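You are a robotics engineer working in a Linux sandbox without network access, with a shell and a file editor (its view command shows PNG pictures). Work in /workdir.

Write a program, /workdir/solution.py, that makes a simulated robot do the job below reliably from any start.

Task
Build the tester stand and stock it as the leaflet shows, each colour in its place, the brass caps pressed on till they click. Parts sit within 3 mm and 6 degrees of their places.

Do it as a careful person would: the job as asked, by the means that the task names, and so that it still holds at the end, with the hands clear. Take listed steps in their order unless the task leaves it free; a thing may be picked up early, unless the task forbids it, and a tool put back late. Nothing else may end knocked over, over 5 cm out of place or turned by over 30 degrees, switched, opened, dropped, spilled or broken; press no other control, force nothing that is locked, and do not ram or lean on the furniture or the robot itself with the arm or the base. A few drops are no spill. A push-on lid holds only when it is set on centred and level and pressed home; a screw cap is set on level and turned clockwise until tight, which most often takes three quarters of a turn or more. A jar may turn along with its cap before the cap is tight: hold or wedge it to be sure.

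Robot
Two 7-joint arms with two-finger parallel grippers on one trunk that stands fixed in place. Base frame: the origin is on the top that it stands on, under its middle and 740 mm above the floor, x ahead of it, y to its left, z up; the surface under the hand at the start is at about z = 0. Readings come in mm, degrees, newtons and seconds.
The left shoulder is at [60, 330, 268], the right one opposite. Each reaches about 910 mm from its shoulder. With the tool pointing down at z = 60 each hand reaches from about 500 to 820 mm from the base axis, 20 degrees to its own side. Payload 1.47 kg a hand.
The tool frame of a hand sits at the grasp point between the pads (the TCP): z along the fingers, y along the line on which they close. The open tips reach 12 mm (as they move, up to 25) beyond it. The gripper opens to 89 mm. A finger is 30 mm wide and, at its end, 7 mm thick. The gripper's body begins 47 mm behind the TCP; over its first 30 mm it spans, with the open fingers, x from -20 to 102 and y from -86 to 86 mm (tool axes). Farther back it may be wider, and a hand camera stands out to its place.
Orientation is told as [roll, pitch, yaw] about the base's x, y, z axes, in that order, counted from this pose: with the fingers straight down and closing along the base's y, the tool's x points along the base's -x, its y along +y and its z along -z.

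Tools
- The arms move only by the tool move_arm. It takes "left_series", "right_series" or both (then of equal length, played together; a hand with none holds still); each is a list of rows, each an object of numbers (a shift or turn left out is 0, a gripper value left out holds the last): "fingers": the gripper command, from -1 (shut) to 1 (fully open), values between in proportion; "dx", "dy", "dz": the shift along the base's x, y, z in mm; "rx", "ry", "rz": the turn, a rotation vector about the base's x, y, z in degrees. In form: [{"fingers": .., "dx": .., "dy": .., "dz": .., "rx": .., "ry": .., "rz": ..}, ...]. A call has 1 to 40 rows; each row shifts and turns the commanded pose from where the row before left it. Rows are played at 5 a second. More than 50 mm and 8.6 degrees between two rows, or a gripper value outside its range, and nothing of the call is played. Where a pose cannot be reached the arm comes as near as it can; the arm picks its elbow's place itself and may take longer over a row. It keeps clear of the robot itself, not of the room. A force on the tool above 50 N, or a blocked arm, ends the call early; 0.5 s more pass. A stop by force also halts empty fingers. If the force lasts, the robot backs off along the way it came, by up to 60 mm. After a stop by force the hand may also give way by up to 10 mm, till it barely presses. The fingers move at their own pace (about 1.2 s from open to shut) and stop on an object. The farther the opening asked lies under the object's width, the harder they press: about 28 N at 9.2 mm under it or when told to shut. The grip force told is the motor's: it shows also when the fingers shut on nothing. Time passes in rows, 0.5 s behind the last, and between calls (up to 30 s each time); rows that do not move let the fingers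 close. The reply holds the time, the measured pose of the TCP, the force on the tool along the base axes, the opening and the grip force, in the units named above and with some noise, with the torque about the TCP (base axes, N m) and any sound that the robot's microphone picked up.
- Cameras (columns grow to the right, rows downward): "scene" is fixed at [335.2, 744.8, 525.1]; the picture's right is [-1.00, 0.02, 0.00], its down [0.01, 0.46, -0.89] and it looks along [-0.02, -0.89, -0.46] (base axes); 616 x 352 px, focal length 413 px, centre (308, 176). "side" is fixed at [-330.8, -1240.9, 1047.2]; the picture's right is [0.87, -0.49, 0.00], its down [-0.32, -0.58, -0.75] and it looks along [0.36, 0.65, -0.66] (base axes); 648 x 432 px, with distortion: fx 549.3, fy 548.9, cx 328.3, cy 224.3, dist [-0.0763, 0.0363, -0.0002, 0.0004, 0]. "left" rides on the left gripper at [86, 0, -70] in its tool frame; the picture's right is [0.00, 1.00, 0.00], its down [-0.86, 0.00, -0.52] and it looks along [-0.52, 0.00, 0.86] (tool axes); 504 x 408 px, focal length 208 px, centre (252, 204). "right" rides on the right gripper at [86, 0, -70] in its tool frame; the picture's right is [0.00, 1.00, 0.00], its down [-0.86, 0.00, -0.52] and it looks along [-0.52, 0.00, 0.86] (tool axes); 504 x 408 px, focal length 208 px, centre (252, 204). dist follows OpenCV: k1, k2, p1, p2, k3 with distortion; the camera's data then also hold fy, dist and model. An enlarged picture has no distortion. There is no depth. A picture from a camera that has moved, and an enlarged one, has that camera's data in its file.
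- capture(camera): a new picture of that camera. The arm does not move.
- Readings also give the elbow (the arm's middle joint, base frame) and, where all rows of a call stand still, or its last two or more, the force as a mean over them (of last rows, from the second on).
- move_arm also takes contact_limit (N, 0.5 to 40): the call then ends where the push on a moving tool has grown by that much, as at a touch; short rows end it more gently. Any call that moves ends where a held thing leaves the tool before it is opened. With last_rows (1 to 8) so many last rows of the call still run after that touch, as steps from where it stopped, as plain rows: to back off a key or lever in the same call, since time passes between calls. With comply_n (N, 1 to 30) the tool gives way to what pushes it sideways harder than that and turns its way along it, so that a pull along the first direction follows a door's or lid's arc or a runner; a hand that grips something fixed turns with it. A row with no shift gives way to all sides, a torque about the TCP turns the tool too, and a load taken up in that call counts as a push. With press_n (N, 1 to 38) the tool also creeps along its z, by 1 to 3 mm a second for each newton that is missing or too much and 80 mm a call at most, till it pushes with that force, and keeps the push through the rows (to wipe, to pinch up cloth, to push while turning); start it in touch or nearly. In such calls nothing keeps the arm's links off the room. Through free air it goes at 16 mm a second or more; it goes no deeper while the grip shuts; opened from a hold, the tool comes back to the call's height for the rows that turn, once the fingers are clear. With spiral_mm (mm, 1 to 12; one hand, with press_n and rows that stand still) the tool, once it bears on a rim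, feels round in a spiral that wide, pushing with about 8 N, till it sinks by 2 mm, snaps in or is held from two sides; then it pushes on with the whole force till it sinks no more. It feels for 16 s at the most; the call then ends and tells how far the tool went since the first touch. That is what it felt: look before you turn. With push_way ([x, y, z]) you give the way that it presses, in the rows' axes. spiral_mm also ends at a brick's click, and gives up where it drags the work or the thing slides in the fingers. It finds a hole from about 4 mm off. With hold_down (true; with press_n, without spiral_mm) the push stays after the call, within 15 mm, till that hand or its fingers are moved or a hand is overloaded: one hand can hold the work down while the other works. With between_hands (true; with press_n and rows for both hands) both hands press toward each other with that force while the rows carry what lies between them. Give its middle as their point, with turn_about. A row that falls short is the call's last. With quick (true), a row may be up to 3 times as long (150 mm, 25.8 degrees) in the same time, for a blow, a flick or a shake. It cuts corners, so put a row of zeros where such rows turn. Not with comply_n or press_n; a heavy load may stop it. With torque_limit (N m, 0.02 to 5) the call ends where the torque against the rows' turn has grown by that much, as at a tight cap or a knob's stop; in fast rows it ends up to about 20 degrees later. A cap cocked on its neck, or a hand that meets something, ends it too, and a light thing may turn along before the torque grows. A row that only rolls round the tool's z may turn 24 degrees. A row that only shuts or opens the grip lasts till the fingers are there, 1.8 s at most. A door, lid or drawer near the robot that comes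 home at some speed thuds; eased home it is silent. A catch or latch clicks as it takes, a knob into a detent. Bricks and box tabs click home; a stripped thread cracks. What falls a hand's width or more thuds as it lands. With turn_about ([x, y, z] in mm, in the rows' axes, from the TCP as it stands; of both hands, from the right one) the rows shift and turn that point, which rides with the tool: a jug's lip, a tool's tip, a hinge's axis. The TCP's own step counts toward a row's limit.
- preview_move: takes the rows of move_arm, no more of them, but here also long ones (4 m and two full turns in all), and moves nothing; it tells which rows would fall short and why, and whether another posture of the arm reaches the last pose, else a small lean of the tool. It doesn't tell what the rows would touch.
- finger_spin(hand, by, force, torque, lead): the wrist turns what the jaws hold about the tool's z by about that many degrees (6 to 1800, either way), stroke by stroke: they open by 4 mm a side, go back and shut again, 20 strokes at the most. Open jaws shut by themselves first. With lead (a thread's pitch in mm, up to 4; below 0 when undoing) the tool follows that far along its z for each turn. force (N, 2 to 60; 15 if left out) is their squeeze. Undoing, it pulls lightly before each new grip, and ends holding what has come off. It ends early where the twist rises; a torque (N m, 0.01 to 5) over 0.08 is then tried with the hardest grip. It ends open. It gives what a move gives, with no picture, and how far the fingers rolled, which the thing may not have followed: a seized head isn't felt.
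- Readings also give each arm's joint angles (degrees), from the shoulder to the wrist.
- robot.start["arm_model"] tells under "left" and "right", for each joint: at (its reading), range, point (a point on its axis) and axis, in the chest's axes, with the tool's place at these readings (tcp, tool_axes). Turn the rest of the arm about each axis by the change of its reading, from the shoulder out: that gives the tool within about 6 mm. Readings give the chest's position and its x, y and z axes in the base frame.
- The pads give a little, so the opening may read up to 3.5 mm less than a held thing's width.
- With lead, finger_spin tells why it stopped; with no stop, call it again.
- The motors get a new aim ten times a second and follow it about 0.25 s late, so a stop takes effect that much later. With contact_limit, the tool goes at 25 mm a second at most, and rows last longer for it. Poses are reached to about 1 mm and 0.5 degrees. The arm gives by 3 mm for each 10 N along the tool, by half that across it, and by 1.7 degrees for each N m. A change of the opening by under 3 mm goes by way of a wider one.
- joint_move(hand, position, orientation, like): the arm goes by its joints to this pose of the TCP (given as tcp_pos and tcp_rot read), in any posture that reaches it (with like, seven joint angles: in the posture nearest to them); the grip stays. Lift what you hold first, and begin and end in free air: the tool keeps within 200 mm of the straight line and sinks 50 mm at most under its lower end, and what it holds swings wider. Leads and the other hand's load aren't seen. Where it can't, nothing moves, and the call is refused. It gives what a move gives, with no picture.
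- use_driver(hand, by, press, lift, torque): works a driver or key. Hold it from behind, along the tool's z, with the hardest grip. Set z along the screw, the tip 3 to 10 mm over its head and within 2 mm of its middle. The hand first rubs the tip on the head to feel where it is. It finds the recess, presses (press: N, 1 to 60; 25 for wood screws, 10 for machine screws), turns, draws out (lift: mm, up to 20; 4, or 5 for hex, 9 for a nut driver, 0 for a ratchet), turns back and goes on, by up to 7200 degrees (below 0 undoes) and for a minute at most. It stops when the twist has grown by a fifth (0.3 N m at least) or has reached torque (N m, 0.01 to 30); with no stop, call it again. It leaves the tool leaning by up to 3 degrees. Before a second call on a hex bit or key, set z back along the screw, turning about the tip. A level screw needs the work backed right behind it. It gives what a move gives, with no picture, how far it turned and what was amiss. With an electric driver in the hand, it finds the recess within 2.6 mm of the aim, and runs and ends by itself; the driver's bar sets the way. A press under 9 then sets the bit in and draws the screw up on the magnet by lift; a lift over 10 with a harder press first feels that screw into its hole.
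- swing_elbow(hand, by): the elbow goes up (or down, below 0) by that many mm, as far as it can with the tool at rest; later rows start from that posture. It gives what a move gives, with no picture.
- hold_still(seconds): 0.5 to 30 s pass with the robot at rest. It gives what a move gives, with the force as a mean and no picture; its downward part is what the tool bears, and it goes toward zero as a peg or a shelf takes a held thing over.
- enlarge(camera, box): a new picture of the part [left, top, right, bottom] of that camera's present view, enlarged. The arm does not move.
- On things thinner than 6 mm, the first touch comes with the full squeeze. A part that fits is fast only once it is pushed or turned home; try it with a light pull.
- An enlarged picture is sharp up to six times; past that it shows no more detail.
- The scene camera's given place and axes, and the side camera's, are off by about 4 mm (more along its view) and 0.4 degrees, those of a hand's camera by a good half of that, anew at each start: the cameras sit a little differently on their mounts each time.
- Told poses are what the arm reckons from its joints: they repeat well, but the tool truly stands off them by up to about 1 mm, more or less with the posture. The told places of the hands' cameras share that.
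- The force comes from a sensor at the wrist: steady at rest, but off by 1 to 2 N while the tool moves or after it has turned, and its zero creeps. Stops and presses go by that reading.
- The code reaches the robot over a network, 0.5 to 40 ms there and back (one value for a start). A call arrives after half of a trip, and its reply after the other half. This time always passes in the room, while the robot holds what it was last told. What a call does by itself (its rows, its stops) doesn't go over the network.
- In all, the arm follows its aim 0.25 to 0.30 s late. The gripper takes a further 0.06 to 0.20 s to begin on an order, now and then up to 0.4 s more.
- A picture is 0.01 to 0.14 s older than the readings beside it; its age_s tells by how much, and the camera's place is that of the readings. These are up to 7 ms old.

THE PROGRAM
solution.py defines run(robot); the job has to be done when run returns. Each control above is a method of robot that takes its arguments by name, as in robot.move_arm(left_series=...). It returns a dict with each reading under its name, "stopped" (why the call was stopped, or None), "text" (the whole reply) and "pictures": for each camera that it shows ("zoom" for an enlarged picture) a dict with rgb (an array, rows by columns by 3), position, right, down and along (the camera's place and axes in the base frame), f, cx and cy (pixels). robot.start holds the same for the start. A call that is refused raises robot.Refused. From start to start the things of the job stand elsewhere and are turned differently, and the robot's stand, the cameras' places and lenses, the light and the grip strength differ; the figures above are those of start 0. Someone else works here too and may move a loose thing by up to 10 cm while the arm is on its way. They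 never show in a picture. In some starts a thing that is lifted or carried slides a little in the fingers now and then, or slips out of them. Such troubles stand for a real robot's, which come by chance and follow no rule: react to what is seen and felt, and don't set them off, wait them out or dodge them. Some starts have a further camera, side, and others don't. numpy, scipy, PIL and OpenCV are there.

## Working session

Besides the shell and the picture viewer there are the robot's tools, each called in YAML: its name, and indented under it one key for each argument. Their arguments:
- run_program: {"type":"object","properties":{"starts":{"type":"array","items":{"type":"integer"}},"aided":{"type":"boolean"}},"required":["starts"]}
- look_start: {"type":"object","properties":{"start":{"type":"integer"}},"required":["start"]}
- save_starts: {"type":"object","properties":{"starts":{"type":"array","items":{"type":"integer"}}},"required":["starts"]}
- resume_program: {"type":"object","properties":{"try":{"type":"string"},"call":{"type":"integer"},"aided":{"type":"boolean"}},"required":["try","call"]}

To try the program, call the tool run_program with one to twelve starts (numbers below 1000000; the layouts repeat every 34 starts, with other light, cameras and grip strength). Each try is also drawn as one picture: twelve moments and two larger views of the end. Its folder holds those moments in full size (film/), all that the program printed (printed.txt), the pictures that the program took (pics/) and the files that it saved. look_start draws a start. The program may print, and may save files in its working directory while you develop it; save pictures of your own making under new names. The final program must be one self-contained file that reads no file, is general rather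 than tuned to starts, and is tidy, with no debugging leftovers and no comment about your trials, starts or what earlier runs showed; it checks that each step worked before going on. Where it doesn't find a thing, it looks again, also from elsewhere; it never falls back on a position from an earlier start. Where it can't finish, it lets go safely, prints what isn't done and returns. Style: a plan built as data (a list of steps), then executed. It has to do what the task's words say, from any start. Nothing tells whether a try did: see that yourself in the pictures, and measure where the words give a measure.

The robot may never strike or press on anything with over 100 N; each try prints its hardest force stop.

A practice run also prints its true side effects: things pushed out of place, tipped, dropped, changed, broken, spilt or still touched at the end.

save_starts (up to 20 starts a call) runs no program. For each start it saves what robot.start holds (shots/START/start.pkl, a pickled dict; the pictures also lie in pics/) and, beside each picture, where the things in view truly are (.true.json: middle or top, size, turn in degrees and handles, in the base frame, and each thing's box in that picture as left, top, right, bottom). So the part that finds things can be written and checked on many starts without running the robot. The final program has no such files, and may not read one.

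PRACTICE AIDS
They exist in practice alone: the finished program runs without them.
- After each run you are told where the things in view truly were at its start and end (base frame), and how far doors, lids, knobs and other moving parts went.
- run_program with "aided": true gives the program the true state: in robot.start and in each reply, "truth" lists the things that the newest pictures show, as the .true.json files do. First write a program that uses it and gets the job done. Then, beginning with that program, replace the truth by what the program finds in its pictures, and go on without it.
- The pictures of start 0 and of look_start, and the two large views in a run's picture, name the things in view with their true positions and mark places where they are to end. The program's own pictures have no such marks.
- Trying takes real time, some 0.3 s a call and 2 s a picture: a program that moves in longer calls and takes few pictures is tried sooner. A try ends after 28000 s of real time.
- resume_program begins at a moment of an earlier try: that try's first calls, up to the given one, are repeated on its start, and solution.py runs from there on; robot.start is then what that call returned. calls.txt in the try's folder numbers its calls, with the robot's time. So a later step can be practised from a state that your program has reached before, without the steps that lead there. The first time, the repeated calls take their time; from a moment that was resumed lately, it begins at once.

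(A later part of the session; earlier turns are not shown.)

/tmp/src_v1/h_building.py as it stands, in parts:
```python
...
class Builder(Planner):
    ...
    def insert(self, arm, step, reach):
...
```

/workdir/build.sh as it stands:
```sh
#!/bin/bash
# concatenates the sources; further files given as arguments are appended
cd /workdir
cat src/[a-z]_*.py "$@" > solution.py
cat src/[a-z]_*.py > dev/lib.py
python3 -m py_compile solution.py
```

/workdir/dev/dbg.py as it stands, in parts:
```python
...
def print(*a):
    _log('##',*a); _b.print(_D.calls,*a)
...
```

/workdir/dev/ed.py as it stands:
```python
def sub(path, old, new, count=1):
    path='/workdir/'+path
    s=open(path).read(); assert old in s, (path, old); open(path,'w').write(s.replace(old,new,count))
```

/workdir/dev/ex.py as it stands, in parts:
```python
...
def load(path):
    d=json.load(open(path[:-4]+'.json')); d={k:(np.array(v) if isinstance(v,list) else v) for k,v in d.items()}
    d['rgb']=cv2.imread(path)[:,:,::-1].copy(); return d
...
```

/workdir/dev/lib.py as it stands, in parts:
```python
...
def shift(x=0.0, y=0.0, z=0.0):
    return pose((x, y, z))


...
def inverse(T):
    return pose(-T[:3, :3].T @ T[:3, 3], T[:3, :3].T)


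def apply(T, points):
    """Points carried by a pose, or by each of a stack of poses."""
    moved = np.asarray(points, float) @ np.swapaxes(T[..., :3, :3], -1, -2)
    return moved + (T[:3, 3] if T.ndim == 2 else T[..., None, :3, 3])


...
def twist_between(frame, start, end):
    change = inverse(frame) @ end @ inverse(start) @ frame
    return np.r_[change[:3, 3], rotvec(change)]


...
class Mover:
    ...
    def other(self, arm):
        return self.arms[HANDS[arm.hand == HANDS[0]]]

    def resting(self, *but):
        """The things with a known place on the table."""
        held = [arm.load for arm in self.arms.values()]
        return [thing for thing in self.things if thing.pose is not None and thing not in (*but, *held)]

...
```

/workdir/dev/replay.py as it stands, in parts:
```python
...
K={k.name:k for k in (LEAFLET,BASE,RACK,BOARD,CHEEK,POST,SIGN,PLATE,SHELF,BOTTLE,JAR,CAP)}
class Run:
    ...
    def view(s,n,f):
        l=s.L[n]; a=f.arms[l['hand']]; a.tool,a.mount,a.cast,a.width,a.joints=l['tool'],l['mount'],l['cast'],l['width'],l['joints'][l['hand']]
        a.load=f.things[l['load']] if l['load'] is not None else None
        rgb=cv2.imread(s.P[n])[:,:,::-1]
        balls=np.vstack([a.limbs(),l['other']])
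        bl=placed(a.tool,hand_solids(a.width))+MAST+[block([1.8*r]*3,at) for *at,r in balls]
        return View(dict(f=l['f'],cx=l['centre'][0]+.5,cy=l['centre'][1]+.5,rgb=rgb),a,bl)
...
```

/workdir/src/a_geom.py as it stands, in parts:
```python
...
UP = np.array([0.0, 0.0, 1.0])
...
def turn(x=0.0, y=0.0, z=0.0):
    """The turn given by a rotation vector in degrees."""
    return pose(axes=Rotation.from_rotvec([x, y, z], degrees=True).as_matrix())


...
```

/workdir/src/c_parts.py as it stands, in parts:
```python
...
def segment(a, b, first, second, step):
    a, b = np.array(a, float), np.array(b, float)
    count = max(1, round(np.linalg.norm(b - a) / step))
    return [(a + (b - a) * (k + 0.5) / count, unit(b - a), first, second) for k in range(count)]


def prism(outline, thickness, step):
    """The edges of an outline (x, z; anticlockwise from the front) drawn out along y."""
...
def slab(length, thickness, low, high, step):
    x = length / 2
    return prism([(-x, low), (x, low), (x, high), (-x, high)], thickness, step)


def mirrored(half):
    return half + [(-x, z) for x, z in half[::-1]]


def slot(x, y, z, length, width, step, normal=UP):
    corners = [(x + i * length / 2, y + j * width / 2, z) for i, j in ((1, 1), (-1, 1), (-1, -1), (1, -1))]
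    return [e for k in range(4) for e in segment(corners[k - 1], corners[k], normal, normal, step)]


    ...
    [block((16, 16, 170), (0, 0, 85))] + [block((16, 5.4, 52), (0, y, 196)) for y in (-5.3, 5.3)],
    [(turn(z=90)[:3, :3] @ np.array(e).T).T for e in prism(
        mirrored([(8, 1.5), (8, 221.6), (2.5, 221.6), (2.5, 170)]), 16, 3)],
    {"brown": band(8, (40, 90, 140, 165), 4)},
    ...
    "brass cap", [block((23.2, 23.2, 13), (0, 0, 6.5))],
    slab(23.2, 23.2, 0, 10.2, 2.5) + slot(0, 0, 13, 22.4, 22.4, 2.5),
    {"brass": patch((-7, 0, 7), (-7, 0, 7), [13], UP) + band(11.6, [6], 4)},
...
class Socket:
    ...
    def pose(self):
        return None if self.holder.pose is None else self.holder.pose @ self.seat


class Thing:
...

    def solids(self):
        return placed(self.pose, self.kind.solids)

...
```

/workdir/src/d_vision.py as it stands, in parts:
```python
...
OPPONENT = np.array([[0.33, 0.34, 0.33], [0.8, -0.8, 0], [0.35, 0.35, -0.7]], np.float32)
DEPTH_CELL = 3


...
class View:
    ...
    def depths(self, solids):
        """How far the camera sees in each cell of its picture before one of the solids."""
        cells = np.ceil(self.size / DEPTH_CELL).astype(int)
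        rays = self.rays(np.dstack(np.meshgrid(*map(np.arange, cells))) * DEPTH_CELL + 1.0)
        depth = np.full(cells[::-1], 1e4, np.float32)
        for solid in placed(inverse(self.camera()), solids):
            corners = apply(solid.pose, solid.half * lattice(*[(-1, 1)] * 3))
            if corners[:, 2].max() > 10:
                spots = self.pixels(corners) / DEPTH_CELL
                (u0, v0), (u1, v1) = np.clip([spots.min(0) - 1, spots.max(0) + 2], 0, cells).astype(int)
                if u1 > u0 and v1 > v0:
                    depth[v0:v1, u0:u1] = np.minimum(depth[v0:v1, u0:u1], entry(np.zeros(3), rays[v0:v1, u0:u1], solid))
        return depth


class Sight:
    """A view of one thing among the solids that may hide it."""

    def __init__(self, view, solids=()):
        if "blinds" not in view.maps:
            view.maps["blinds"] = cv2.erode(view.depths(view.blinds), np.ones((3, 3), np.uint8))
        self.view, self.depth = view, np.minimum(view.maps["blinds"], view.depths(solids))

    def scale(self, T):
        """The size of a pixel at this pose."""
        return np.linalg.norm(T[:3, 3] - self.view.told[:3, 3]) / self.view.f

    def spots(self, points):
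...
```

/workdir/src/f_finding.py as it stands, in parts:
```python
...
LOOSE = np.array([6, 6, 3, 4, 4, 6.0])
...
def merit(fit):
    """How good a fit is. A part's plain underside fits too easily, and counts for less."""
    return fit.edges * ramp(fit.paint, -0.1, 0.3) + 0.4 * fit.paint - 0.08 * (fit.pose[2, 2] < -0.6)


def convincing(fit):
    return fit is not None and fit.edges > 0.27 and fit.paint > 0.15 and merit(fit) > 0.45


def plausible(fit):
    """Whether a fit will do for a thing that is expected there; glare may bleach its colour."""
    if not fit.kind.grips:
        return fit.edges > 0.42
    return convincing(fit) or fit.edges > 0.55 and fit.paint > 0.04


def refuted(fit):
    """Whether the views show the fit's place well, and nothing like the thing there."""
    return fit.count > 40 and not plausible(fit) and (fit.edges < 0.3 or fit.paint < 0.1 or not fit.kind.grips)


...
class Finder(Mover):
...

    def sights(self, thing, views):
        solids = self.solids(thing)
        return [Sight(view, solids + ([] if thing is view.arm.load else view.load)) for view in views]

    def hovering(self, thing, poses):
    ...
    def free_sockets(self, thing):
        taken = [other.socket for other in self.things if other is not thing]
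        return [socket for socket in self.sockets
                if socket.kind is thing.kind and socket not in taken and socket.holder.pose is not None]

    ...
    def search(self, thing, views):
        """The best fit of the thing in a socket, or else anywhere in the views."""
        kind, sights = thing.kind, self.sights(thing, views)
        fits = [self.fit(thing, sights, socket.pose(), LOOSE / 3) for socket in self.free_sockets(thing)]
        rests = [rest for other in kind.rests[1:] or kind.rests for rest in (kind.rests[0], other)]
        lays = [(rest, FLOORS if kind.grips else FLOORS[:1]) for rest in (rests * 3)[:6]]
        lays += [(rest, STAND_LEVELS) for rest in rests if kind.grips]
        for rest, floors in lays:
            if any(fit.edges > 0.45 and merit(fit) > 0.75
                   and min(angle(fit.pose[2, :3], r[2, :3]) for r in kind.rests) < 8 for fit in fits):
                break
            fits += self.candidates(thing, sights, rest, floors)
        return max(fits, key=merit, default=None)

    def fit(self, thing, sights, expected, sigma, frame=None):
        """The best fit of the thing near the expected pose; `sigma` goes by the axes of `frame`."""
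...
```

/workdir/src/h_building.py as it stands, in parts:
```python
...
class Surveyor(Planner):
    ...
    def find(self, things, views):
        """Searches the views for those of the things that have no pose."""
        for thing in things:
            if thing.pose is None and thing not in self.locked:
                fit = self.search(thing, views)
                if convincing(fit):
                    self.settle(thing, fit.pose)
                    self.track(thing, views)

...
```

```bash
cd /workdir && python - <<'E'
import sys; sys.path.insert(0,'dev')
from ed import sub
sub('src/c_parts.py','''def mirrored(half):''','''def spun(edges, *yaws):
    return [np.array(edge) @ turn(z=yaw)[:3, :3].T for yaw in yaws for edge in edges]


def mirrored(half):''')
sub('src/c_parts.py','''    [(turn(z=90)[:3, :3] @ np.array(e).T).T for e in prism(
        mirrored([(8, 1.5), (8, 221.6), (2.5, 221.6), (2.5, 170)]), 16, 3)],''','''    spun(prism(mirrored([(8, 1.5), (8, 221.6), (2.5, 221.6), (2.5, 170)]), 16, 3), 90),''')
sub('src/c_parts.py','''    slab(23.2, 23.2, 0, 10.2, 2.5) + slot(0, 0, 13, 22.4, 22.4, 2.5),''','''    spun([e for x, z, face in ((11.45, 0.25, -UP), (11.45, 10.6, AHEAD), (11.05, 12.85, UP))
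          for e in segment((x, -x, z), (x, x, z), AHEAD, face, 2.5)]
         + segment((11.45, 11.45, 0), (11.45, 11.45, 10.6), AHEAD, np.cross(UP, AHEAD), 2.5), 0, 90, 180, 270),''')
E
grep -n "^UP\|^DOWN" src/a_geom.py; grep -E "PICK|SINK|##|EXAM|TEXT" runs/022_start14/log.txt | awk '$1>400' | cut -c1-150
```

```text
19:UP = np.array([0.0, 0.0, 1.0])
 401  660 PICK green name plate [ 390. -337.   26.] tilt 0 right 4.7 w4 lean 22 to [ 192. -152.   27.] tilt 0
 420  695 SINK green name plate at +31 mm True proud 0.0 calls 3 at [-0.2  0.3  0.   0.  -0.1 -0.1]
 424  698 PICK yellow name plate [ 280. -337.   26.] tilt 0 right 5.0 w4 lean 30 to [ 189. -214.   27.] tilt 0
 448  741 SINK yellow name plate at +93 mm False proud 13.9 calls 6 at [-3.2  0.4 13.9  0.1  0.5  0.3]
 465  764 SINK yellow name plate at +93 mm False proud 13.5 calls 6 at [-0.4  0.3 13.5  0.  -0.3  0.2]
 479  784 SINK yellow name plate at +93 mm False proud 17.3 calls 6 at [ 2.5  0.4 17.3 -0.  -0.6  0.1]
 493  803 SINK yellow name plate at +93 mm False proud 16.9 calls 6 at [ 2.6 -0.3 16.9  0.1 -0.5 -0.1]
 496  805 ## yellow name plate at +93 mm: the yellow name plate does not go in
 507  820 PICK yellow name plate [ 439. -191.   26.] tilt 0 right 5.0 w4 lean -22 to [ 190. -213.   27.] tilt 0
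 524  852 SINK yellow name plate at +93 mm True proud 0.4 calls 3 at [-0.8  0.2  0.5 -0.1  0.2 -0.1]
 528  856 PICK forked post [ 460. -395.  120.] tilt 0 right 0.2 w16 lean 0 to [340. -17. 121.] tilt 0
 550  890 SINK forked post at -110 mm True proud 0.1 calls 3 at [-0.5  0.1  0.1  0.1 -0.2  0.2]
 554  893 PICK forked post [ 460. -340.  120.] tilt 0 right 0.2 w16 lean 0 to [ 330. -236.  121.] tilt 0
 571  924 SINK forked post at +110 mm True proud 0.3 calls 3 at [-0.   0.5  0.3 -0.2 -0.   0.2]
 575  928 PICK header sign [ 345. -450.   35.] tilt 0 right 0.1 w4 lean 0 to [ 335. -127.  192.] tilt 0
 598  967 SINK header sign at +0 mm True proud -1.1 calls 4 at [-0.9  1.2 -1.1  0.2  0.1 -0. ]
 612  986 EXAMINED brass cap ([413.0, -65.0, 7.0], 0)
 620 1002 EXAMINED brass cap ([412.0, -64.0, 17.0], 50)
 620 1002 PICK brass cap [413. -65.   7.] tilt 0 left 5.2 w23.2 lean 0 to [ 460. -165.    6.] tilt 0
 624 1014 ## brass cap at -110 mm: the brass cap is not where it was
 647 1043 EXAMINED header sign ([240.0, -68.0, 53.0], 81)
 647 1043 ## header sign at +0 mm: there is no way to take the part
 659 1069 EXAMINED header sign ([335.0, -127.0, 193.0], 0)
 659 1069 PICK header sign [ 335. -127.  193.] tilt 0 left 0.3 w4 lean 0 to [ 335. -126.  192.] tilt 0
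 679 1103 SINK header sign at +0 mm True proud 0.7 calls 4 at [ 0.9  1.   0.7 -0.  -0.1  0.2]
 696 1128 EXAMINED brass cap ([413.0, -65.0, 7.0], 0)
 706 1146 EXAMINED brass cap ([413.0, -65.0, 7.0], 0)
 706 1146 ## brass cap at -110 mm: there is no way to take the part
 717 1168 EXAMINED brass cap ([413.0, -65.0, 7.0], 0)
 727 1187 EXAMINED brass cap ([413.0, -65.0, 7.0], 0)
 727 1187 ## brass cap at -110 mm: there is no way to take the part
 758 1246 EXAMINED brass cap ([413.0, -65.0, 7.0], 0)
 768 1265 EXAMINED brass cap ([413.0, -65.0, 8.0], 0)
 768 1265 ## brass cap at +110 mm: there is no way to take the part
 780 1287 EXAMINED brass cap ([413.0, -65.0, 7.0], 0)
 790 1306 EXAMINED brass cap ([413.0, -65.0, 7.0], 0)
 790 1306 ## brass cap at +110 mm: there is no way to take the part
 802 1329 EXAMINED brass cap ([413.0, -65.0, 7.0], 0)
 812 1347 EXAMINED brass cap ([413.0, -65.0, 7.0], 0)
 812 1347 ## brass cap at +110 mm: there is no way to take the part
 843 1404 EXAMINED brass cap ([413.0, -65.0, 7.0], 0)
 851 1419 ## CAPPED
```

```bash
cd /workdir && sed -i 's/^UP = np.array(\[0.0, 0.0, 1.0\])/AHEAD, UP = np.array([1.0, 0.0, 0.0]), np.array([0.0, 0.0, 1.0])/' src/a_geom.py && ./build.sh && awk '$1>=424 && $1<=465' runs/022_start14/log.txt | grep -E "play|yellow name|swing|base" | cut -c1-165 | sed 's/yellow name plate/ynp/'; python - <<'E'
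import pickle
L=[l['n'] for l in pickle.load(open('/workdir/runs/022_start14/looks.pkl','rb'))]
print([n for n in L if 424<n<470 or 598<n<650])
E
```

```text
 424  698   fit base [423, 424] 79/81 n216 FLAT [ 0.1 -0.5  0.2  0.   0.  -0. ] 
 424  698 PICK ynp [ 280. -337.   26.] tilt 0 right 5.0 w4 lean 30 to [ 189. -214.   27.] tilt 0
 425  702   swing r [11, -44, 13, 151, 7, 87, 15] [ 238. -238.  230.] dq 0
 426  706   swing r [-26, -36, -4, 163, 25, 71, -131] [ 280. -347.  156.] dq 2
 427  706   fit base [427] 83/83 n201 STILL [-0.2 -0.3 -0.1  0.   0.   0.1] 
 428  706   fit ynp [428] 88/80 n45 STILL [-0.  -0.1  0.   0.  -0.  -0.1] 
 429  709   play r 3 [ -0.   -0.1 -78.    0.   -0.   -0.1] w20.0 F [0. 0. 0.] err [-0.1  0.6  0.1  0.1  0.   0.1] moved [ -0.1   0.3 -77.4] 
 430  709   fit ynp [430] 82/80 n44 STILL [ 0.1 -0.2  0.1  0.   0.  -0.1] 
 430  709   fit ynp [428, 430] 88/89 n90 STILL [ 0.1 -0.2  0.1  0.   0.  -0.1] 
 431  712   play r 8 [  0.1  -0.1 -21.9   0.    0.   -0. ] w20.0 F [ 0.  -0.3  0.3] err [0.2 0.5 0.5 0.1 0.  0.2] moved [  0.3  -0.1 -21.6] 
 432  713   play r 1 [0. 0. 0. 0. 0. 0.] w4.1 F [ 0.  -0.2  0.2] err [0.2 0.5 0.4 0.1 0.  0.2] moved [ 0.   0.  -0.1] 
 433  715   play r 8 [  0.   0. 120.   0.   0.   0.] w4.1 F [ 0.2  0.1 -0.2] err [0.3 0.5 0.9 0.1 0.  0.2] moved [  0.1   0.  120.5] 
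 434  717   swing r [-9, -39, -3, 155, 13, 83, -59] [ 258. -311.  198.] dq 1
 436  720   swing r [19, -36, 6, 155, 3, 84, 46] [ 225. -251.  181.] dq 1
 437  723   swing r [45, -34, 15, 155, -7, 84, 151] [ 190. -203.  178.] dq 3
 437  723   swing r [45, -34, 15, 155, -7, 84, 151] [ 190. -203.  178.] dq 3
 439  723   fit ynp [438, 439] 31/11 n15 GRIPPED [-0.1 -0.  -0.1  0.  -0.  -0. ] BAD
 439  723   fit ynp [438, 439] 43/25 n17 SLID [ 1.2 -0.1  3.5  0.   0.5 -0. ] 
 439  723   fit ynp [438, 439] 46/26 n17 SLIPPED [ 1.1 -0.1  2.1  0.  -3.8 -0.1] 
 439  723   fit ynp [438, 439] 47/26 n17  [ 0.3 -0.1  3.5  0.  -4.1 -0.1] 
 439  723   fit base [438, 439] 71/80 n82 FLAT [-0.   0.1 -0.1  0.  -0.   0. ] 
 440  728   play r 4 [  0.1   2.9 -98.6  -3.8   0.1  -0.1] w4.1 F [-0.3 -0.1 -0.2] err [ 0.2 -0.5  0.1 -0.   0.1  0.1] moved [ -0.1   1.9 -98.5] 
 442  728   fit base [441, 442] 73/75 n57 FLAT [ 0.2 -0.  -0.2  0.  -0.  -0. ] 
 443  730   play r 23 [  0.    0.  -22.3   0.    0.    0. ] w4.1 F [0.  0.1 0.4] err [0. 0. 0. 0. 0. 0.] moved [-0.2  0.7 -6.5] stopped in row 8 (right hand): the fo
 444  733   play r 10 [0. 0. 0. 0. 0. 0.] w4.1 F [-0.5  1.2  3.2] err [0. 0. 0. 0. 0. 0.] moved [ 0.4  0.3 -0.1] 
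 445  735   play r 10 [0. 0. 0. 0. 0. 0.] w4.1 F [ 1.1 -0.6  3.6] err [0. 0. 0. 0. 0. 0.] moved [-0.5 -0.6 -0.2] 
 446  738   play r 10 [0. 0. 0. 0. 0. 0.] w4.1 F [ 0.5 -0.8  2.6] err [0. 0. 0. 0. 0. 0.] moved [ 0.4  0.4 -0.1] 
 447  740   play r 10 [0. 0. 0. 0. 0. 0.] w4.1 F [-0.1  3.7  1.7] err [0. 0. 0. 0. 0. 0.] moved [ 0.3  2.3 -0.3] 
 448  741 SINK ynp at +93 mm False proud 13.9 calls 6 at [-3.2  0.4 13.9  0.1  0.5  0.3]
 450  741   fit ynp [449, 450] 59/37 n17 GRIPPED [-0.1  0.2 -0.1 -0.  -0.   0. ] 
 450  741   fit ynp [449, 450] 65/37 n26 SLID [ 0.9  0.1 -1.8 -0.  -0.   0. ] 
 450  741   fit ynp [449, 450] 61/39 n31 SLIPPED [-4.4  0.1 -6.6  0.1 11.6  0.2] 
 451  744   play r 7 [  0.   0. 100.   0.   0.   0.] w4.1 F [-0.1  0.1 -0.2] err [0.1 0.7 0.5 0.  0.  0. ] moved [  0.1   0.7 100.5] 
 453  744   fit ynp [452, 453] 42/18 n17 GRIPPED [ 0.  -0.2  0.   0.  -0.  -0. ] BAD
 453  744   fit ynp [452, 453] 42/18 n17 SLID [-0.  -0.2  0.   0.  -0.  -0. ] BAD
 453  744   fit ynp [452, 453] 45/16 n13 SLIPPED [ 0.  -0.1  0.1  0.  -0.  -0.2] BAD
 453  744   fit ynp [452, 453] 45/16 n13  [ 0.  -0.1  0.1  0.  -0.2 -0.2] BAD
 453  744   fit base [452, 453] 67/67 n75 FLAT [ 0.3  0.3 -0.1  0.  -0.  -0.1] 
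 454  748   play r 4 [ -0.1  -2.4 -92.8  -0.5   0.2  -0.3] w4.1 F [ 0.4 -0.2  0. ] err [-0.1  0.4  0.4  0.3 -0.1  0.3] moved [ -0.3  -2.7 -92.9] 
 456  748   fit base [455, 456] 73/67 n62 FLAT [-0.1  0.1 -0.1  0.  -0.   0. ] 
 457  749   play r 1 [ 0.  -0.3 -1.4 -0.3  0.1 -0.2] w4.1 F [ 0.   0.1 -0.5] err [1.  0.1 0.2 0.1 0.1 0. ] moved [ 1.1 -0.6 -1.6] 
 458  750   play r 1 [-1.1  0.3  0.2  0.2 -0.1  0.3] w4.1 F [0.  0.  0.1] err [ 0.7  0.4  0.1  0.   0.2 -0.3] moved [-1.4  0.6  0.1] 
 459  751   play r 1 [ 0.3 -0.3  0.1  0.1 -0.1  0.3] w4.1 F [-0.1 -0.3 -0.3] err [ 0.3  0.7 -0.  -0.1  0.3 -0. ] moved [-0.1  0.   0. ] 
 460  753   play r 21 [  0.    0.  -20.9   0.    0.    0. ] w4.1 F [0.4 0.2 0.8] err [0. 0. 0. 0. 0. 0.] moved [ 0.3 -0.2 -5.7] stopped in row 8 (right hand): the fo
 461  755   play r 10 [0. 0. 0. 0. 0. 0.] w4.1 F [-0.2  0.1  0.7] err [0. 0. 0. 0. 0. 0.] moved [0.2 0.4 0. ] 
 462  758   play r 10 [0. 0. 0. 0. 0. 0.] w4.1 F [ 1.  -0.5  3.1] err [0. 0. 0. 0. 0. 0.] moved [ 0.  -0.3 -0.2] 
 463  760   play r 10 [0. 0. 0. 0. 0. 0.] w4.1 F [ 0.9 -0.4  3.2] err [0. 0. 0. 0. 0. 0.] moved [ 0.  -0.3 -0.1] 
 464  763   play r 10 [0. 0. 0. 0. 0. 0.] w4.1 F [ 0.4 -0.4  3.3] err [0. 0. 0. 0. 0. 0.] moved [ 0.2 -0.1 -0.2] 
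 465  764 SINK ynp at +93 mm False proud 13.5 calls 6 at [-0.4  0.3 13.5  0.  -0.3  0.2]
[427, 428, 430, 438, 439, 441, 442, 449, 450, 452, 453, 455, 456, 466, 467, 469, 601, 602, 605, 607, 609, 612, 614, 616, 618, 620, 624, 626, 630, 632, 644, 647, 649]
```

```bash
cd /workdir && python dev/replay.py 022_start14 430 438 439 450 453 456 2>&1 | tail -3
```

```text
(no output)
```

View /workdir/m.png

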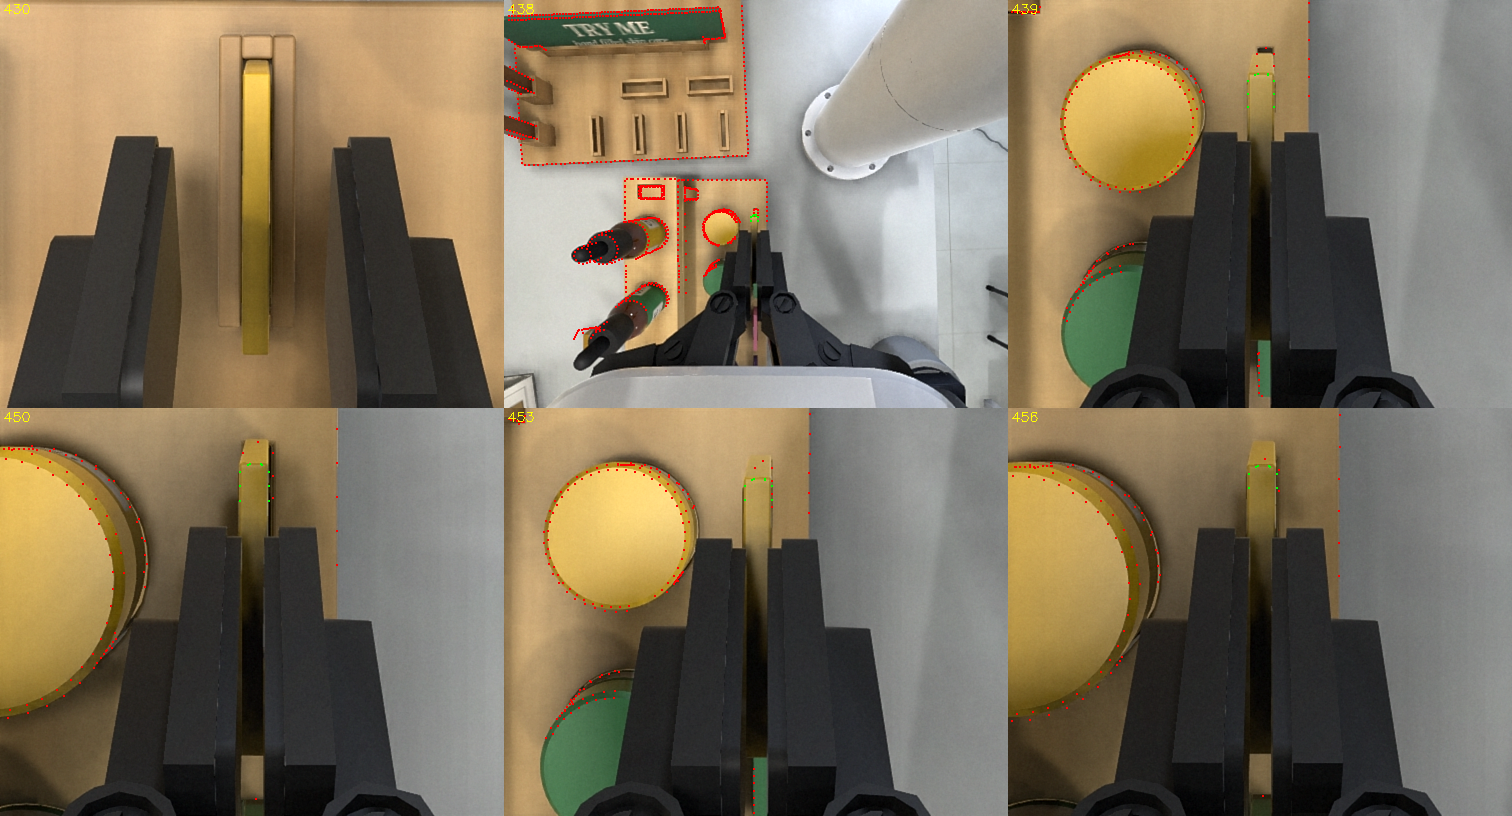

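```bash
cd /workdir && cat > dev/t18.py <<'E'
from replay import *
for run in sys.argv[1:]:
  for d in sorted(glob.glob(f'/workdir/runs/{run}*')):
    L=pickle.load(open(d+'/looks.pkl','rb'))
    for i,l in enumerate(L[:-3]):
        if l['load'] is None or L[i-1]['load'] is not None and L[i-1]['load']==l['load']: continue
        k,c,T,_=l['things'][l['load']]; kind=K[k]; l2=L[i+2]
        if l2['load']!=l['load']: continue
        T2=l['tool']@inverse(l2['tool'])@l2['things'][l['load']][2]
        mid=apply(T,kind.middle); tr=None
        def true(l,mid):
            c=[np.array(t.get('middle') or t.get('top') or t.get('position'),float) for t in (l['truth'] or []) if any(w in t['name'] for w in k.split()[-1:])]
            c=[x for x in c if np.linalg.norm(x-mid)<25]
            return c[0] if c else None
        p=L[i-1]; pm=apply(p['things'][l['load']][2],kind.middle)
        t0,t1=true(p,pm),true(l,mid)
        Rt=l['tool'][:3,:3]
        ch=twist_between(l['tool']@shift(z=12),T,T2)
        sl=(t1-mid)@Rt if t1 is not None else None
        res=(t1-apply(T2,kind.middle))@Rt if t1 is not None else None
        if np.abs(ch).max()>1 or sl is not None and np.abs(sl).max()>1.8:
            print(d[-8:],l['n'],c or '',k,'w%.0f'%l['width'],'upd',ch,'true-before',sl,'true-after',res)
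E
cd dev; python - <<'E'
import pickle
L=pickle.load(open('/workdir/runs/022_start14/looks.pkl','rb'))
print(L[30]['truth'][0])
E
python t18.py 022
```

```text
{'name': 'tester stand base', 'centre': [265.0, -124.0, 13.0], 'size': [300.0, 172.0, 26.0], 'yaw': -92.0, 'tilt': 0, 'foot_top_z': [0.0, 26.0]}
_start13 122  shelf w50 upd [0.6 0.1 6.1 0.1 0.1 0.1] true-before None true-after None
_start13 220 yellow serum bottle w30 upd [-0.7  0.1  3.5  0.1  0.1  0.1] true-before None true-after None
_start13 415 yellow name plate w42 upd [-3.6  0.1  3.6 -0.1  6.3  0. ] true-before None true-after None
_start14 106  shelf w50 upd [-0.2 -0.   6.9 -0.  -0.  -0.1] true-before None true-after None
_start14 438 yellow name plate w4 upd [ 1.1 -0.1  2.1  0.  -3.8 -0.1] true-before None true-after None
_start15 76  cheek w50 upd [1.3 0.2 8.5 0.1 0.2 0. ] true-before None true-after None
_start15 103  shelf w50 upd [-2.5 -0.1  5.  -0.   0.1 -0. ] true-before None true-after None
_start15 489  brass cap w23 upd [-2.  -0.   2.8  0.   1.3 -0.3] true-before None true-after None
_start15 603  brass cap w23 upd [-1.4  0.   1.7  0.   1.  -0.2] true-before None true-after None
2_start2 145 purple serum bottle w30 upd [ 0.5  0.1  1.4  0.1 -0.2  0. ] true-before None true-after None
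2_start2 260 pink cream jar w40 upd [ 0.2  0.2  2.4  0.1 -1.5 -0. ] true-before None true-after None
2_start2 534  brass cap w23 upd [-1.8  0.   1.4  0.1  1.9 -0.2] true-before None true-after None
```

```bash
cd /workdir/dev && sed -i "s/t.get('middle') or t.get('top') or t.get('position')/t['centre']/; s/if any(w in t\['name'\] for w in k.split()\[-1:\])\]/if 'centre' in t and k.split()[-1] in t['name']]/" t18.py && python - <<'E'
import pickle
L=pickle.load(open('/workdir/runs/022_start14/looks.pkl','rb'))
import collections
print(collections.Counter(t['name'] for l in L for t in (l['truth'] or [])))
print(sum(l['truth'] is not None for l in L),len(L))
E
python t18.py 022
```

```text
Counter({'shelf cheek': 644, 'forked post': 644, 'tester stand base': 322, 'bottle shelf': 322, 'header sign': 322, 'purple serum tester': 322, 'purple cream tester': 322, 'purple name plate': 322, 'pink serum tester': 322, 'pink cream tester': 322, 'pink name plate': 322, 'green serum tester': 322, 'green cream tester': 322, 'green name plate': 322})
322 322
_start13 122  shelf w50 upd [0.6 0.1 6.1 0.1 0.1 0.1] true-before [ 0.7 -0.5  7. ] true-after [ 0.1 -0.6  0.9]
_start13 220 yellow serum bottle w30 upd [-0.7  0.1  3.5  0.1  0.1  0.1] true-before None true-after None
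_start13 415 yellow name plate w42 upd [-3.6  0.1  3.6 -0.1  6.3  0. ] true-before None true-after None
_start14 106  shelf w50 upd [-0.2 -0.   6.9 -0.  -0.  -0.1] true-before [0.7 0.2 7. ] true-after [0.9 0.2 0.1]
_start14 438 yellow name plate w4 upd [ 1.1 -0.1  2.1  0.  -3.8 -0.1] true-before None true-after None
_start15 76  cheek w50 upd [1.3 0.2 8.5 0.1 0.2 0. ] true-before [ 0.3 -0.7  8.7] true-after [-1.  -0.9  0.2]
_start15 103  shelf w50 upd [-2.5 -0.1  5.  -0.   0.1 -0. ] true-before [-2.2 -0.1  5.9] true-after [0.4 0.  0.9]
_start15 489  brass cap w23 upd [-2.  -0.   2.8  0.   1.3 -0.3] true-before None true-after None
_start15 603  brass cap w23 upd [-1.4  0.   1.7  0.   1.  -0.2] true-before None true-after None
2_start2 145 purple serum bottle w30 upd [ 0.5  0.1  1.4  0.1 -0.2  0. ] true-before None true-after None
2_start2 260 pink cream jar w40 upd [ 0.2  0.2  2.4  0.1 -1.5 -0. ] true-before None true-after None
2_start2 534  brass cap w23 upd [-1.8  0.   1.4  0.1  1.9 -0.2] true-before None true-after None
```

```bash
cd /workdir && python dev/replay.py 022_start14 601 607 612 618 624 626 2>&1 | tail -3; awk '$1>=598 && $1<=648' runs/022_start14/log.txt | grep -E "brass|header|##" | grep -v "n0 " | cut -c1-150; grep -E "SURVEYED|search brass" runs/022_start14/log.txt | head -5
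```

```text
 598  967 SINK header sign at +0 mm True proud -1.1 calls 4 at [-0.9  1.2 -1.1  0.2  0.1 -0. ]
 602  970   fit header sign [601, 602] 84/88 n245 STILL [-0.   0.2  0.1 -0.  -0.   0. ] 
 602  970   fit header sign [601, 602] 85/88 n240 PROUD [-0.   0.5  3.2  0.1  0.   0. ] 
 612  986   fit brass cap [605, 607, 609, 612] 36/76 n200 STILL [-1.1  0.2  0.4 -0.   0.   0.5] 
 612  986   fit brass cap [605, 607, 609, 612] 54/83 n214 LOOSE [-4.2  0.4  1.1 -1.1 -0.6  0.3] 
 612  986   fit brass cap [605, 607, 609, 612] 54/83 n211 STANDING [-0.   0.1  0.7 -0.  -0.   0. ] 
 612  986   fit brass cap [605, 607, 609, 612] 36/0 n91  [-5.2 -2.5  1.4  0.4 -0.1 -0.5] BAD
 612  986   search brass cap ('54/83 n210', [413.0, -65.0, 8.0], 2) 
 612  986   fit brass cap [605, 607, 609, 612] 56/1 n135  [ 0.1 -0.1 -1.   0.3  0.3  0.2] BAD
 612  986   fit header sign [605, 607, 609, 612] 81/86 n225 STILL [ 0.  -0.1  0.   0.  -0.1  0. ] 
 612  986   fit brass cap [605, 607, 609, 612] 54/82 n212 STILL [-0.  -0.   0.3 -0.  -0.   0. ] 
 612  986   fit brass cap [605, 607, 609, 612] 13/48 n253 STILL [ 0.6 -0.1  0.3  0.   0.   1.2] BAD
 612  986   fit brass cap [605, 607, 609, 612] 13/48 n253 STILL [ 0.6 -0.1  0.3  0.   0.   1.2] BAD
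 612  986   fit brass cap [605, 607, 609, 612] 28/84 n257 LOOSE [-6.3  8.2  0.8 -6.4  0.5 -9.8] 
 612  986 EXAMINED brass cap ([413.0, -65.0, 7.0], 0)
 620 1002   fit brass cap [614, 616, 618, 620] 27/85 n245 STILL [ 0.3 -0.1 -0.1 -0.   0.   0.6] 
 620 1002   fit brass cap [614, 616, 618, 620] 30/84 n266 LOOSE [ 0.1  0.2  0.5 -4.   1.5  1.5] 
 620 1002   fit brass cap [614, 616, 618, 620] 24/0 n148  [ 3.6  0.5  0.7 -0.2 -1.1  0.4] BAD
 620 1002   search brass cap ('25/87 n267', [413.0, -67.0, 15.0], 45) BAD
 620 1002   fit brass cap [614, 616, 618, 620] 29/58 n188  [ 0.5  0.4 -1.  -0.9 -0.3 -0.7] BAD
 620 1002   fit header sign [614, 616, 618, 620] 75/87 n272 STILL [ 0.2  0.1  0.1  0.  -0.1  0. ] 
 620 1002   fit brass cap [614, 616, 618, 620] 50/60 n235 STILL [0.1 0.3 0.4 0.  0.  0.5] 
 620 1002   fit brass cap [614, 616, 618, 620] 31/84 n273 STILL [ 0.1 -0.   0.1 -0.  -0.   0.2] 
 620 1002 EXAMINED brass cap ([412.0, -64.0, 17.0], 50)
 620 1002 PICK brass cap [413. -65.   7.] tilt 0 left 5.2 w23.2 lean 0 to [ 460. -165.    6.] tilt 0
 624 1014   fit brass cap [624] 18/71 n68 STILL [ 0.1 -0.2 -0.  -0.   0.   0.2] BAD
 624 1014   fit brass cap [624] 18/71 n68 STILL [ 0.1 -0.2 -0.  -0.   0.   0.2] BAD
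 624 1014   fit brass cap [624] 25/73 n69 LOOSE [ 3.9 -0.  -0.6 -1.3  3.3 -9.1] BAD
 624 1014 ## brass cap at -110 mm: the brass cap is not where it was
 626 1016   fit header sign [626] 80/2 n41 STILL [ 0.1  0.1 -0.3  0.  -0.  -0.3] BAD
 626 1016   fit header sign [626] 80/2 n41 STILL [ 0.1  0.1 -0.3  0.  -0.  -0.3] BAD
 626 1016   fit header sign [626] 81/2 n40 LOOSE [ 0.4  0.2 -0.3  0.1  0.1 -0.4] BAD
 626 1016   fit header sign [626] 39/0 n187 STANDING [-15.1   7.4  -0.2   0.    0.1   0.8] BAD
 626 1016   fit brass cap [626] 70/2 n54 STILL [-0.4  0.3  0.   0.   0.   0.1] BAD
 626 1016   fit brass cap [626] 70/2 n54 STILL [-0.4  0.3  0.   0.   0.   0.1] BAD
 626 1016   fit brass cap [626] 71/2 n46 LOOSE [-0.9  0.4 -1.   0.3  1.  -0.1] BAD
 626 1016   fit brass cap [626] 69/2 n43 STANDING [-0.4  0.  -0.  -0.  -0.  -0.3] BAD
 626 1016   fit brass cap [626] 21/73 n69 STILL [ 0.4 -0.  -0.1 -0.  -0.   0.4] BAD
 626 1016   fit brass cap [626] 21/73 n69 STILL [ 0.4 -0.  -0.1 -0.  -0.   0.4] BAD
 626 1016   fit brass cap [626] 23/80 n68 LOOSE [ 4.4 -1.7 -0.7  2.   0.6 -5.4] BAD
 626 1016   fit header sign [626] 80/2 n40  [ 0.3  0.2 -0.2  0.1 -0.  -0.4] BAD
 626 1016   search header sign ('38/37 n14', [83.0, -408.0, 18.0], 89) 
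 626 1016   fit header sign [626] 38/37 n15 STILL [-0. -0.  0. -0.  0. -0.] 
 626 1016   fit header sign [626] 40/38 n14 LOOSE [-0.  -0.   0.  -0.1  0.1 -0. ] 
 626 1016   search brass cap ('75/89 n90', [411.0, -65.0, 3.0], 1) 
 626 1016   fit brass cap [626] 75/89 n81 STILL [ 0.   0.  -0.1 -0.   0.  -0.1] 
 626 1016   fit brass cap [626] 79/89 n81 LOOSE [-0.9  0.1 -2.5 -0.2  1.  -0.1] 
 626 1016   fit brass cap [626] 72/89 n81 STANDING [ 1.8 -0.1 -0.1 -0.  -0.  -0. ] 
 626 1016   search brass cap ('49/89 n80', [414.0, -66.0, 10.0], 4) 
 626 1016   fit brass cap [626] 61/89 n90 STILL [-0.   0.3 -0.2  0.  -0.  -0.2] 
 626 1016   fit brass cap [626] 69/90 n82 LOOSE [-1.6  0.4 -4.7  1.8  0.2 -0.7] 
 626 1016   fit brass cap [626] 69/89 n72 STANDING [-0.   0.  -0.1 -0.  -0.   0.1] 
 647 1043   fit header sign [630, 632, 644, 647] 2/0 n698 STILL [-0.4  0.5  0.1  0.  -0.  -0.1] BAD
 647 1043   fit header sign [630, 632, 644, 647] 2/0 n850 LOOSE [ 0.2  0.8  2.9 -1.1 -2.1 -0.4] BAD
 647 1043   fit header sign [630, 632, 644, 647] 22/0 n508  [ 1.5 -2.9 -1.  -0.5 -2.2  3.2] BAD
 647 1043   search header sign ('47/58 n119', [240.0, -68.0, 53.0], 81) 
 647 1043   fit header sign [630, 632, 644, 647] 44/35 n83  [-1.6 -0.2 -0.1  0.1 -0.1  0.4] 
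 647 1043   fit header sign [630, 632, 644, 647] 46/59 n120 STILL [-0.  -0.1 -0.1  0.   0.   0. ] 
 647 1043 EXAMINED header sign ([240.0, -68.0, 53.0], 81)
 647 1043 ## header sign at +0 mm: there is no way to take the part
  24   38   search brass cap ('75/95 n305', [413.0, -65.0, 7.0], 7) 
  24   38   search brass cap ('50/90 n216', [412.0, -66.0, 19.0], 59) 
  42  103 SURVEYED [] pinned 9 base [ 265.1 -123.9   13.1] -92.4
 192  324   search brass cap ('55/86 n71', [415.0, -72.0, 29.0], 9) 
 612  986   search brass cap ('54/83 n210', [413.0, -65.0, 8.0], 2) 
```

View /workdir/m.png

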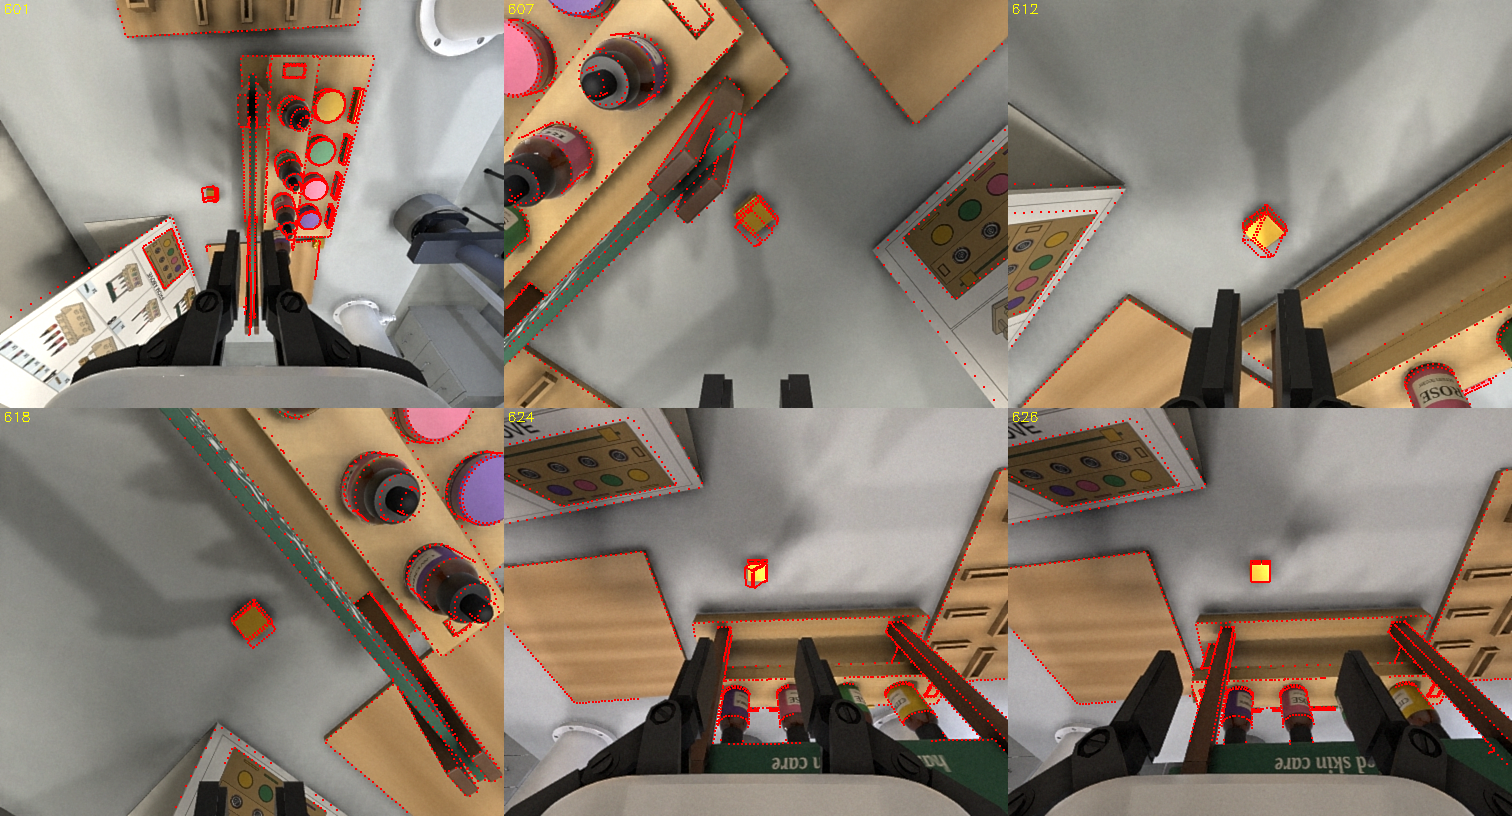

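```bash
cd /workdir && python - <<'E'
import pickle
L=[l['n'] for l in pickle.load(open('/workdir/runs/022_start14/looks.pkl','rb'))]
print(L[:18])
E
python dev/replay.py 022_start14 $(python -c "
import pickle
print(*[l['n'] for l in pickle.load(open('/workdir/runs/022_start14/looks.pkl','rb'))][:8])")
```

```text
[6, 9, 11, 13, 17, 20, 22, 24, 26, 28, 30, 32, 36, 38, 40, 42, 47, 48]
```

View /workdir/m.png

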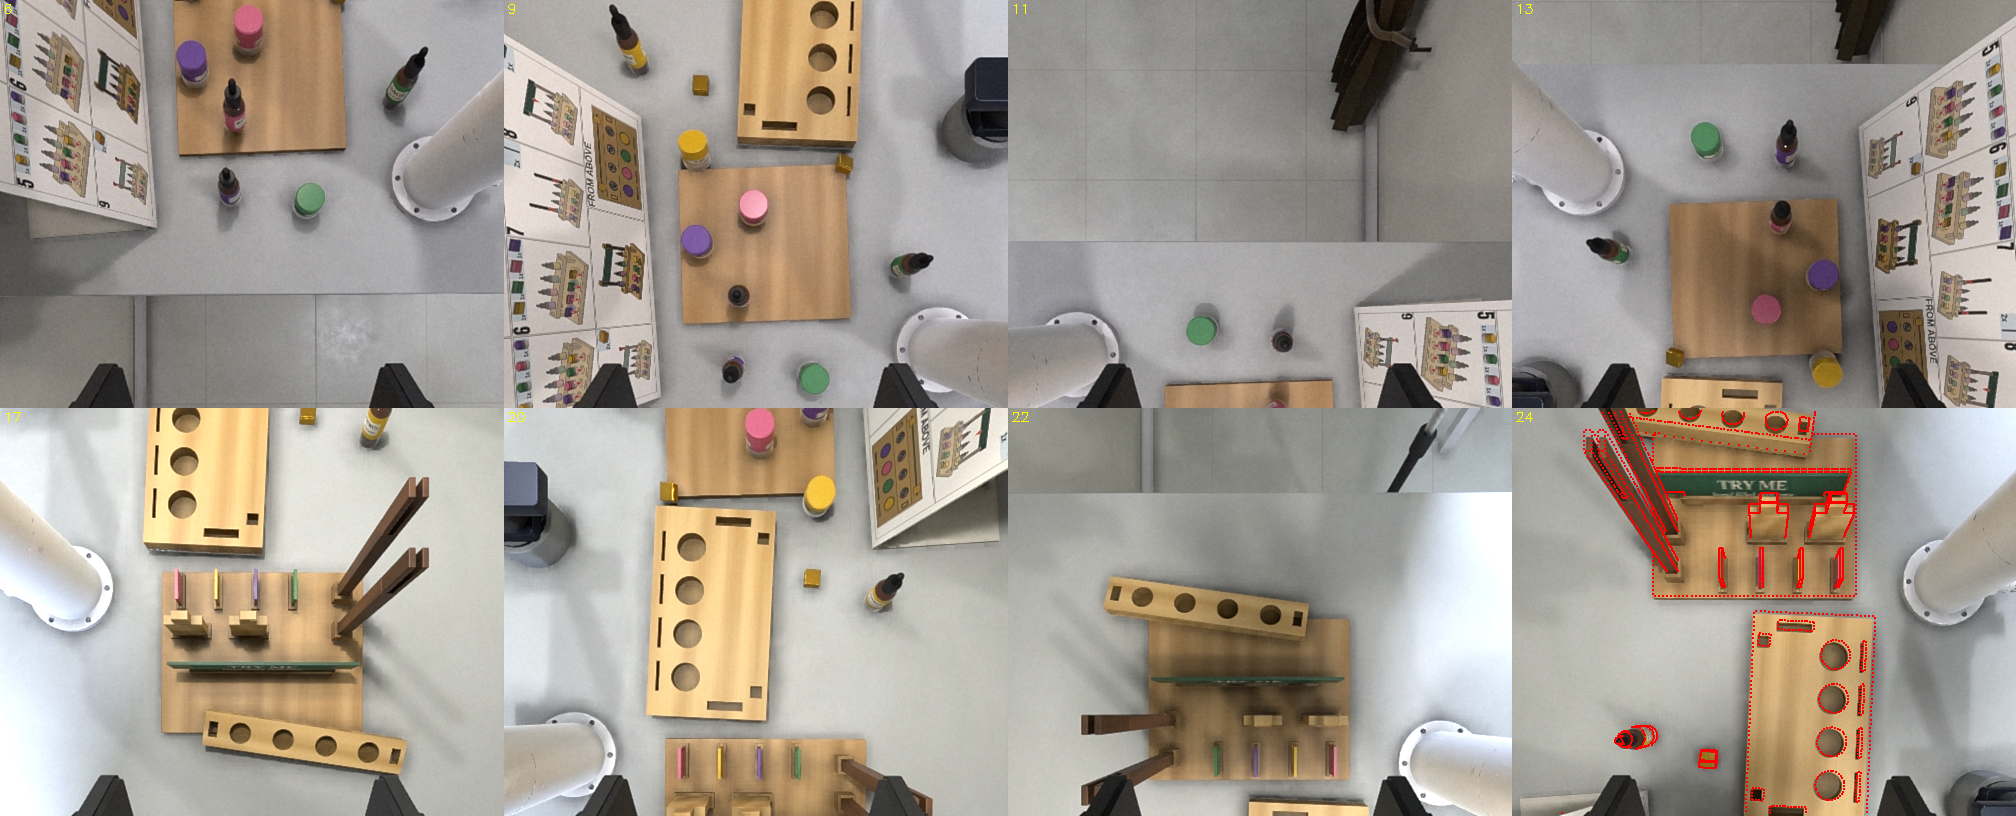

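```bash
cd /workdir && python - <<'E'
import sys; sys.path.insert(0,'dev')
from ed import sub
sub('src/d_vision.py','''    """A view of one thing among the solids that may hide it."""

    def __init__(self, view, solids=()):
''','''    """A view of one thing among the solids that may hide it, without the places of the masks."""

    def __init__(self, view, solids, masks=()):
''')
sub('src/d_vision.py','''        self.view, self.depth = view, np.minimum(view.maps["blinds"], view.depths(solids))
''','''        self.view, self.depth = view, np.minimum(view.maps["blinds"], view.depths(solids))
        self.depth[view.depths(masks) < FAR] = 0
''')
sub('src/d_vision.py','''DEPTH_CELL = 3
''','''DEPTH_CELL, FAR = 3, 1e4
''')
sub('src/d_vision.py','np.full(cells[::-1], 1e4, np.float32)','np.full(cells[::-1], FAR, np.float32)')
sub('src/f_finding.py','''    def sights(self, thing, views):
        solids = self.solids(thing)
        return [Sight(view, solids + ([] if thing is view.arm.load else view.load)) for view in views]
''','''    def sights(self, thing, views, masks=()):
        solids = self.solids(thing)
        return [Sight(view, solids + ([] if thing is view.arm.load else view.load), masks) for view in views]
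''')
sub('src/f_finding.py','''        """The best fit of the thing in a socket, or else anywhere in the views."""
        kind, sights = thing.kind, self.sights(thing, views)
        fits = [self.fit(thing, sights, socket.pose(), LOOSE / 3) for socket in self.free_sockets(thing)]
''','''        """The best fit of the thing in a socket, or else anywhere but on a part that looks like it."""
        kind, sights = thing.kind, self.sights(thing, views)
        fits = [self.fit(thing, sights, socket.pose(), LOOSE / 3) for socket in self.free_sockets(thing)]
        sights = self.sights(thing, views, [solid for other in self.resting(thing) for solid in other.solids()
                                            if other.kind.grips and other.hue() == thing.hue()])
''')
sub('src/c_parts.py','''    def solids(self):
''','''    def hue(self):
        return self.colour or next(iter(self.kind.paint)).replace("brass", "yellow")

    def solids(self):
''')
sub('src/f_finding.py','''    return fit is not None and fit.edges > 0.27 and fit.paint > 0.15 and merit(fit) > 0.45
''','''    return fit.edges > 0.27 and fit.paint > 0.15 and merit(fit) > 0.45
''')
sub('src/f_finding.py','''    return fit.count > 40 and not plausible(fit) and (fit.edges < 0.3 or fit.paint < 0.1 or not fit.kind.grips)
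''','''    return fit.count > 40 and not plausible(fit) and fit.edges < (0.3 if fit.kind.grips and fit.paint > 0.1 else 0.55)
''')
sub('src/h_building.py','''                if convincing(fit):
''','''                if fit and convincing(fit) and fit.count > len(thing.kind.edges) / 8:
''')
E
./build.sh; ls runs | tr '\n' ' '; ls dev
```

```text
002_start0 003_start0 004_start1 005_start1 006_start1 007_start1 008_start1 009_start13 010_start13 011_start1 012_start0 012_start1 012_start10 012_start11 012_start2 012_start3 012_start4 012_start5 012_start6 012_start7 012_start8 012_start9 013_start0 013_start10 013_start11 013_start12 013_start13 013_start3 013_start7 013_start8 014_start47 015_start13 015_start14 015_start15 015_start2 016_start13 016_start14 016_start15 016_start2 017_start14 018_start14 019_start14 020_start13 020_start14 020_start15 020_start2 021_start14 021_start2 022_start13 022_start14 022_start15 022_start2 __pycache__
crop.py
dbg.py
ed.py
ex.py
exp1.py
exp2.py
exp3.py
kin0.py
lib.py
mock.py
model_main.py
open0.py
ov0.png
ov10.png
ov11.png
ov12.png
ov13.png
ov3.png
ov7.png
ov8.png
pole.py
replay.py
res.py
src_020
survey_main.py
t1.py
t10.py
t11.py
t12.py
t13.py
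t14.py
t15.py
t16.py
t17.py
t18.py
t2.py
t3.py
t4.py
t5.py
t6.py
t7.py
t8.py
t9.py
top.py
vis.py
world0.pkl
world10.pkl
world11.pkl
world12.pkl
world13.pkl
world14.pkl
world2.pkl
world3.pkl
world7.pkl
world8.pkl
```

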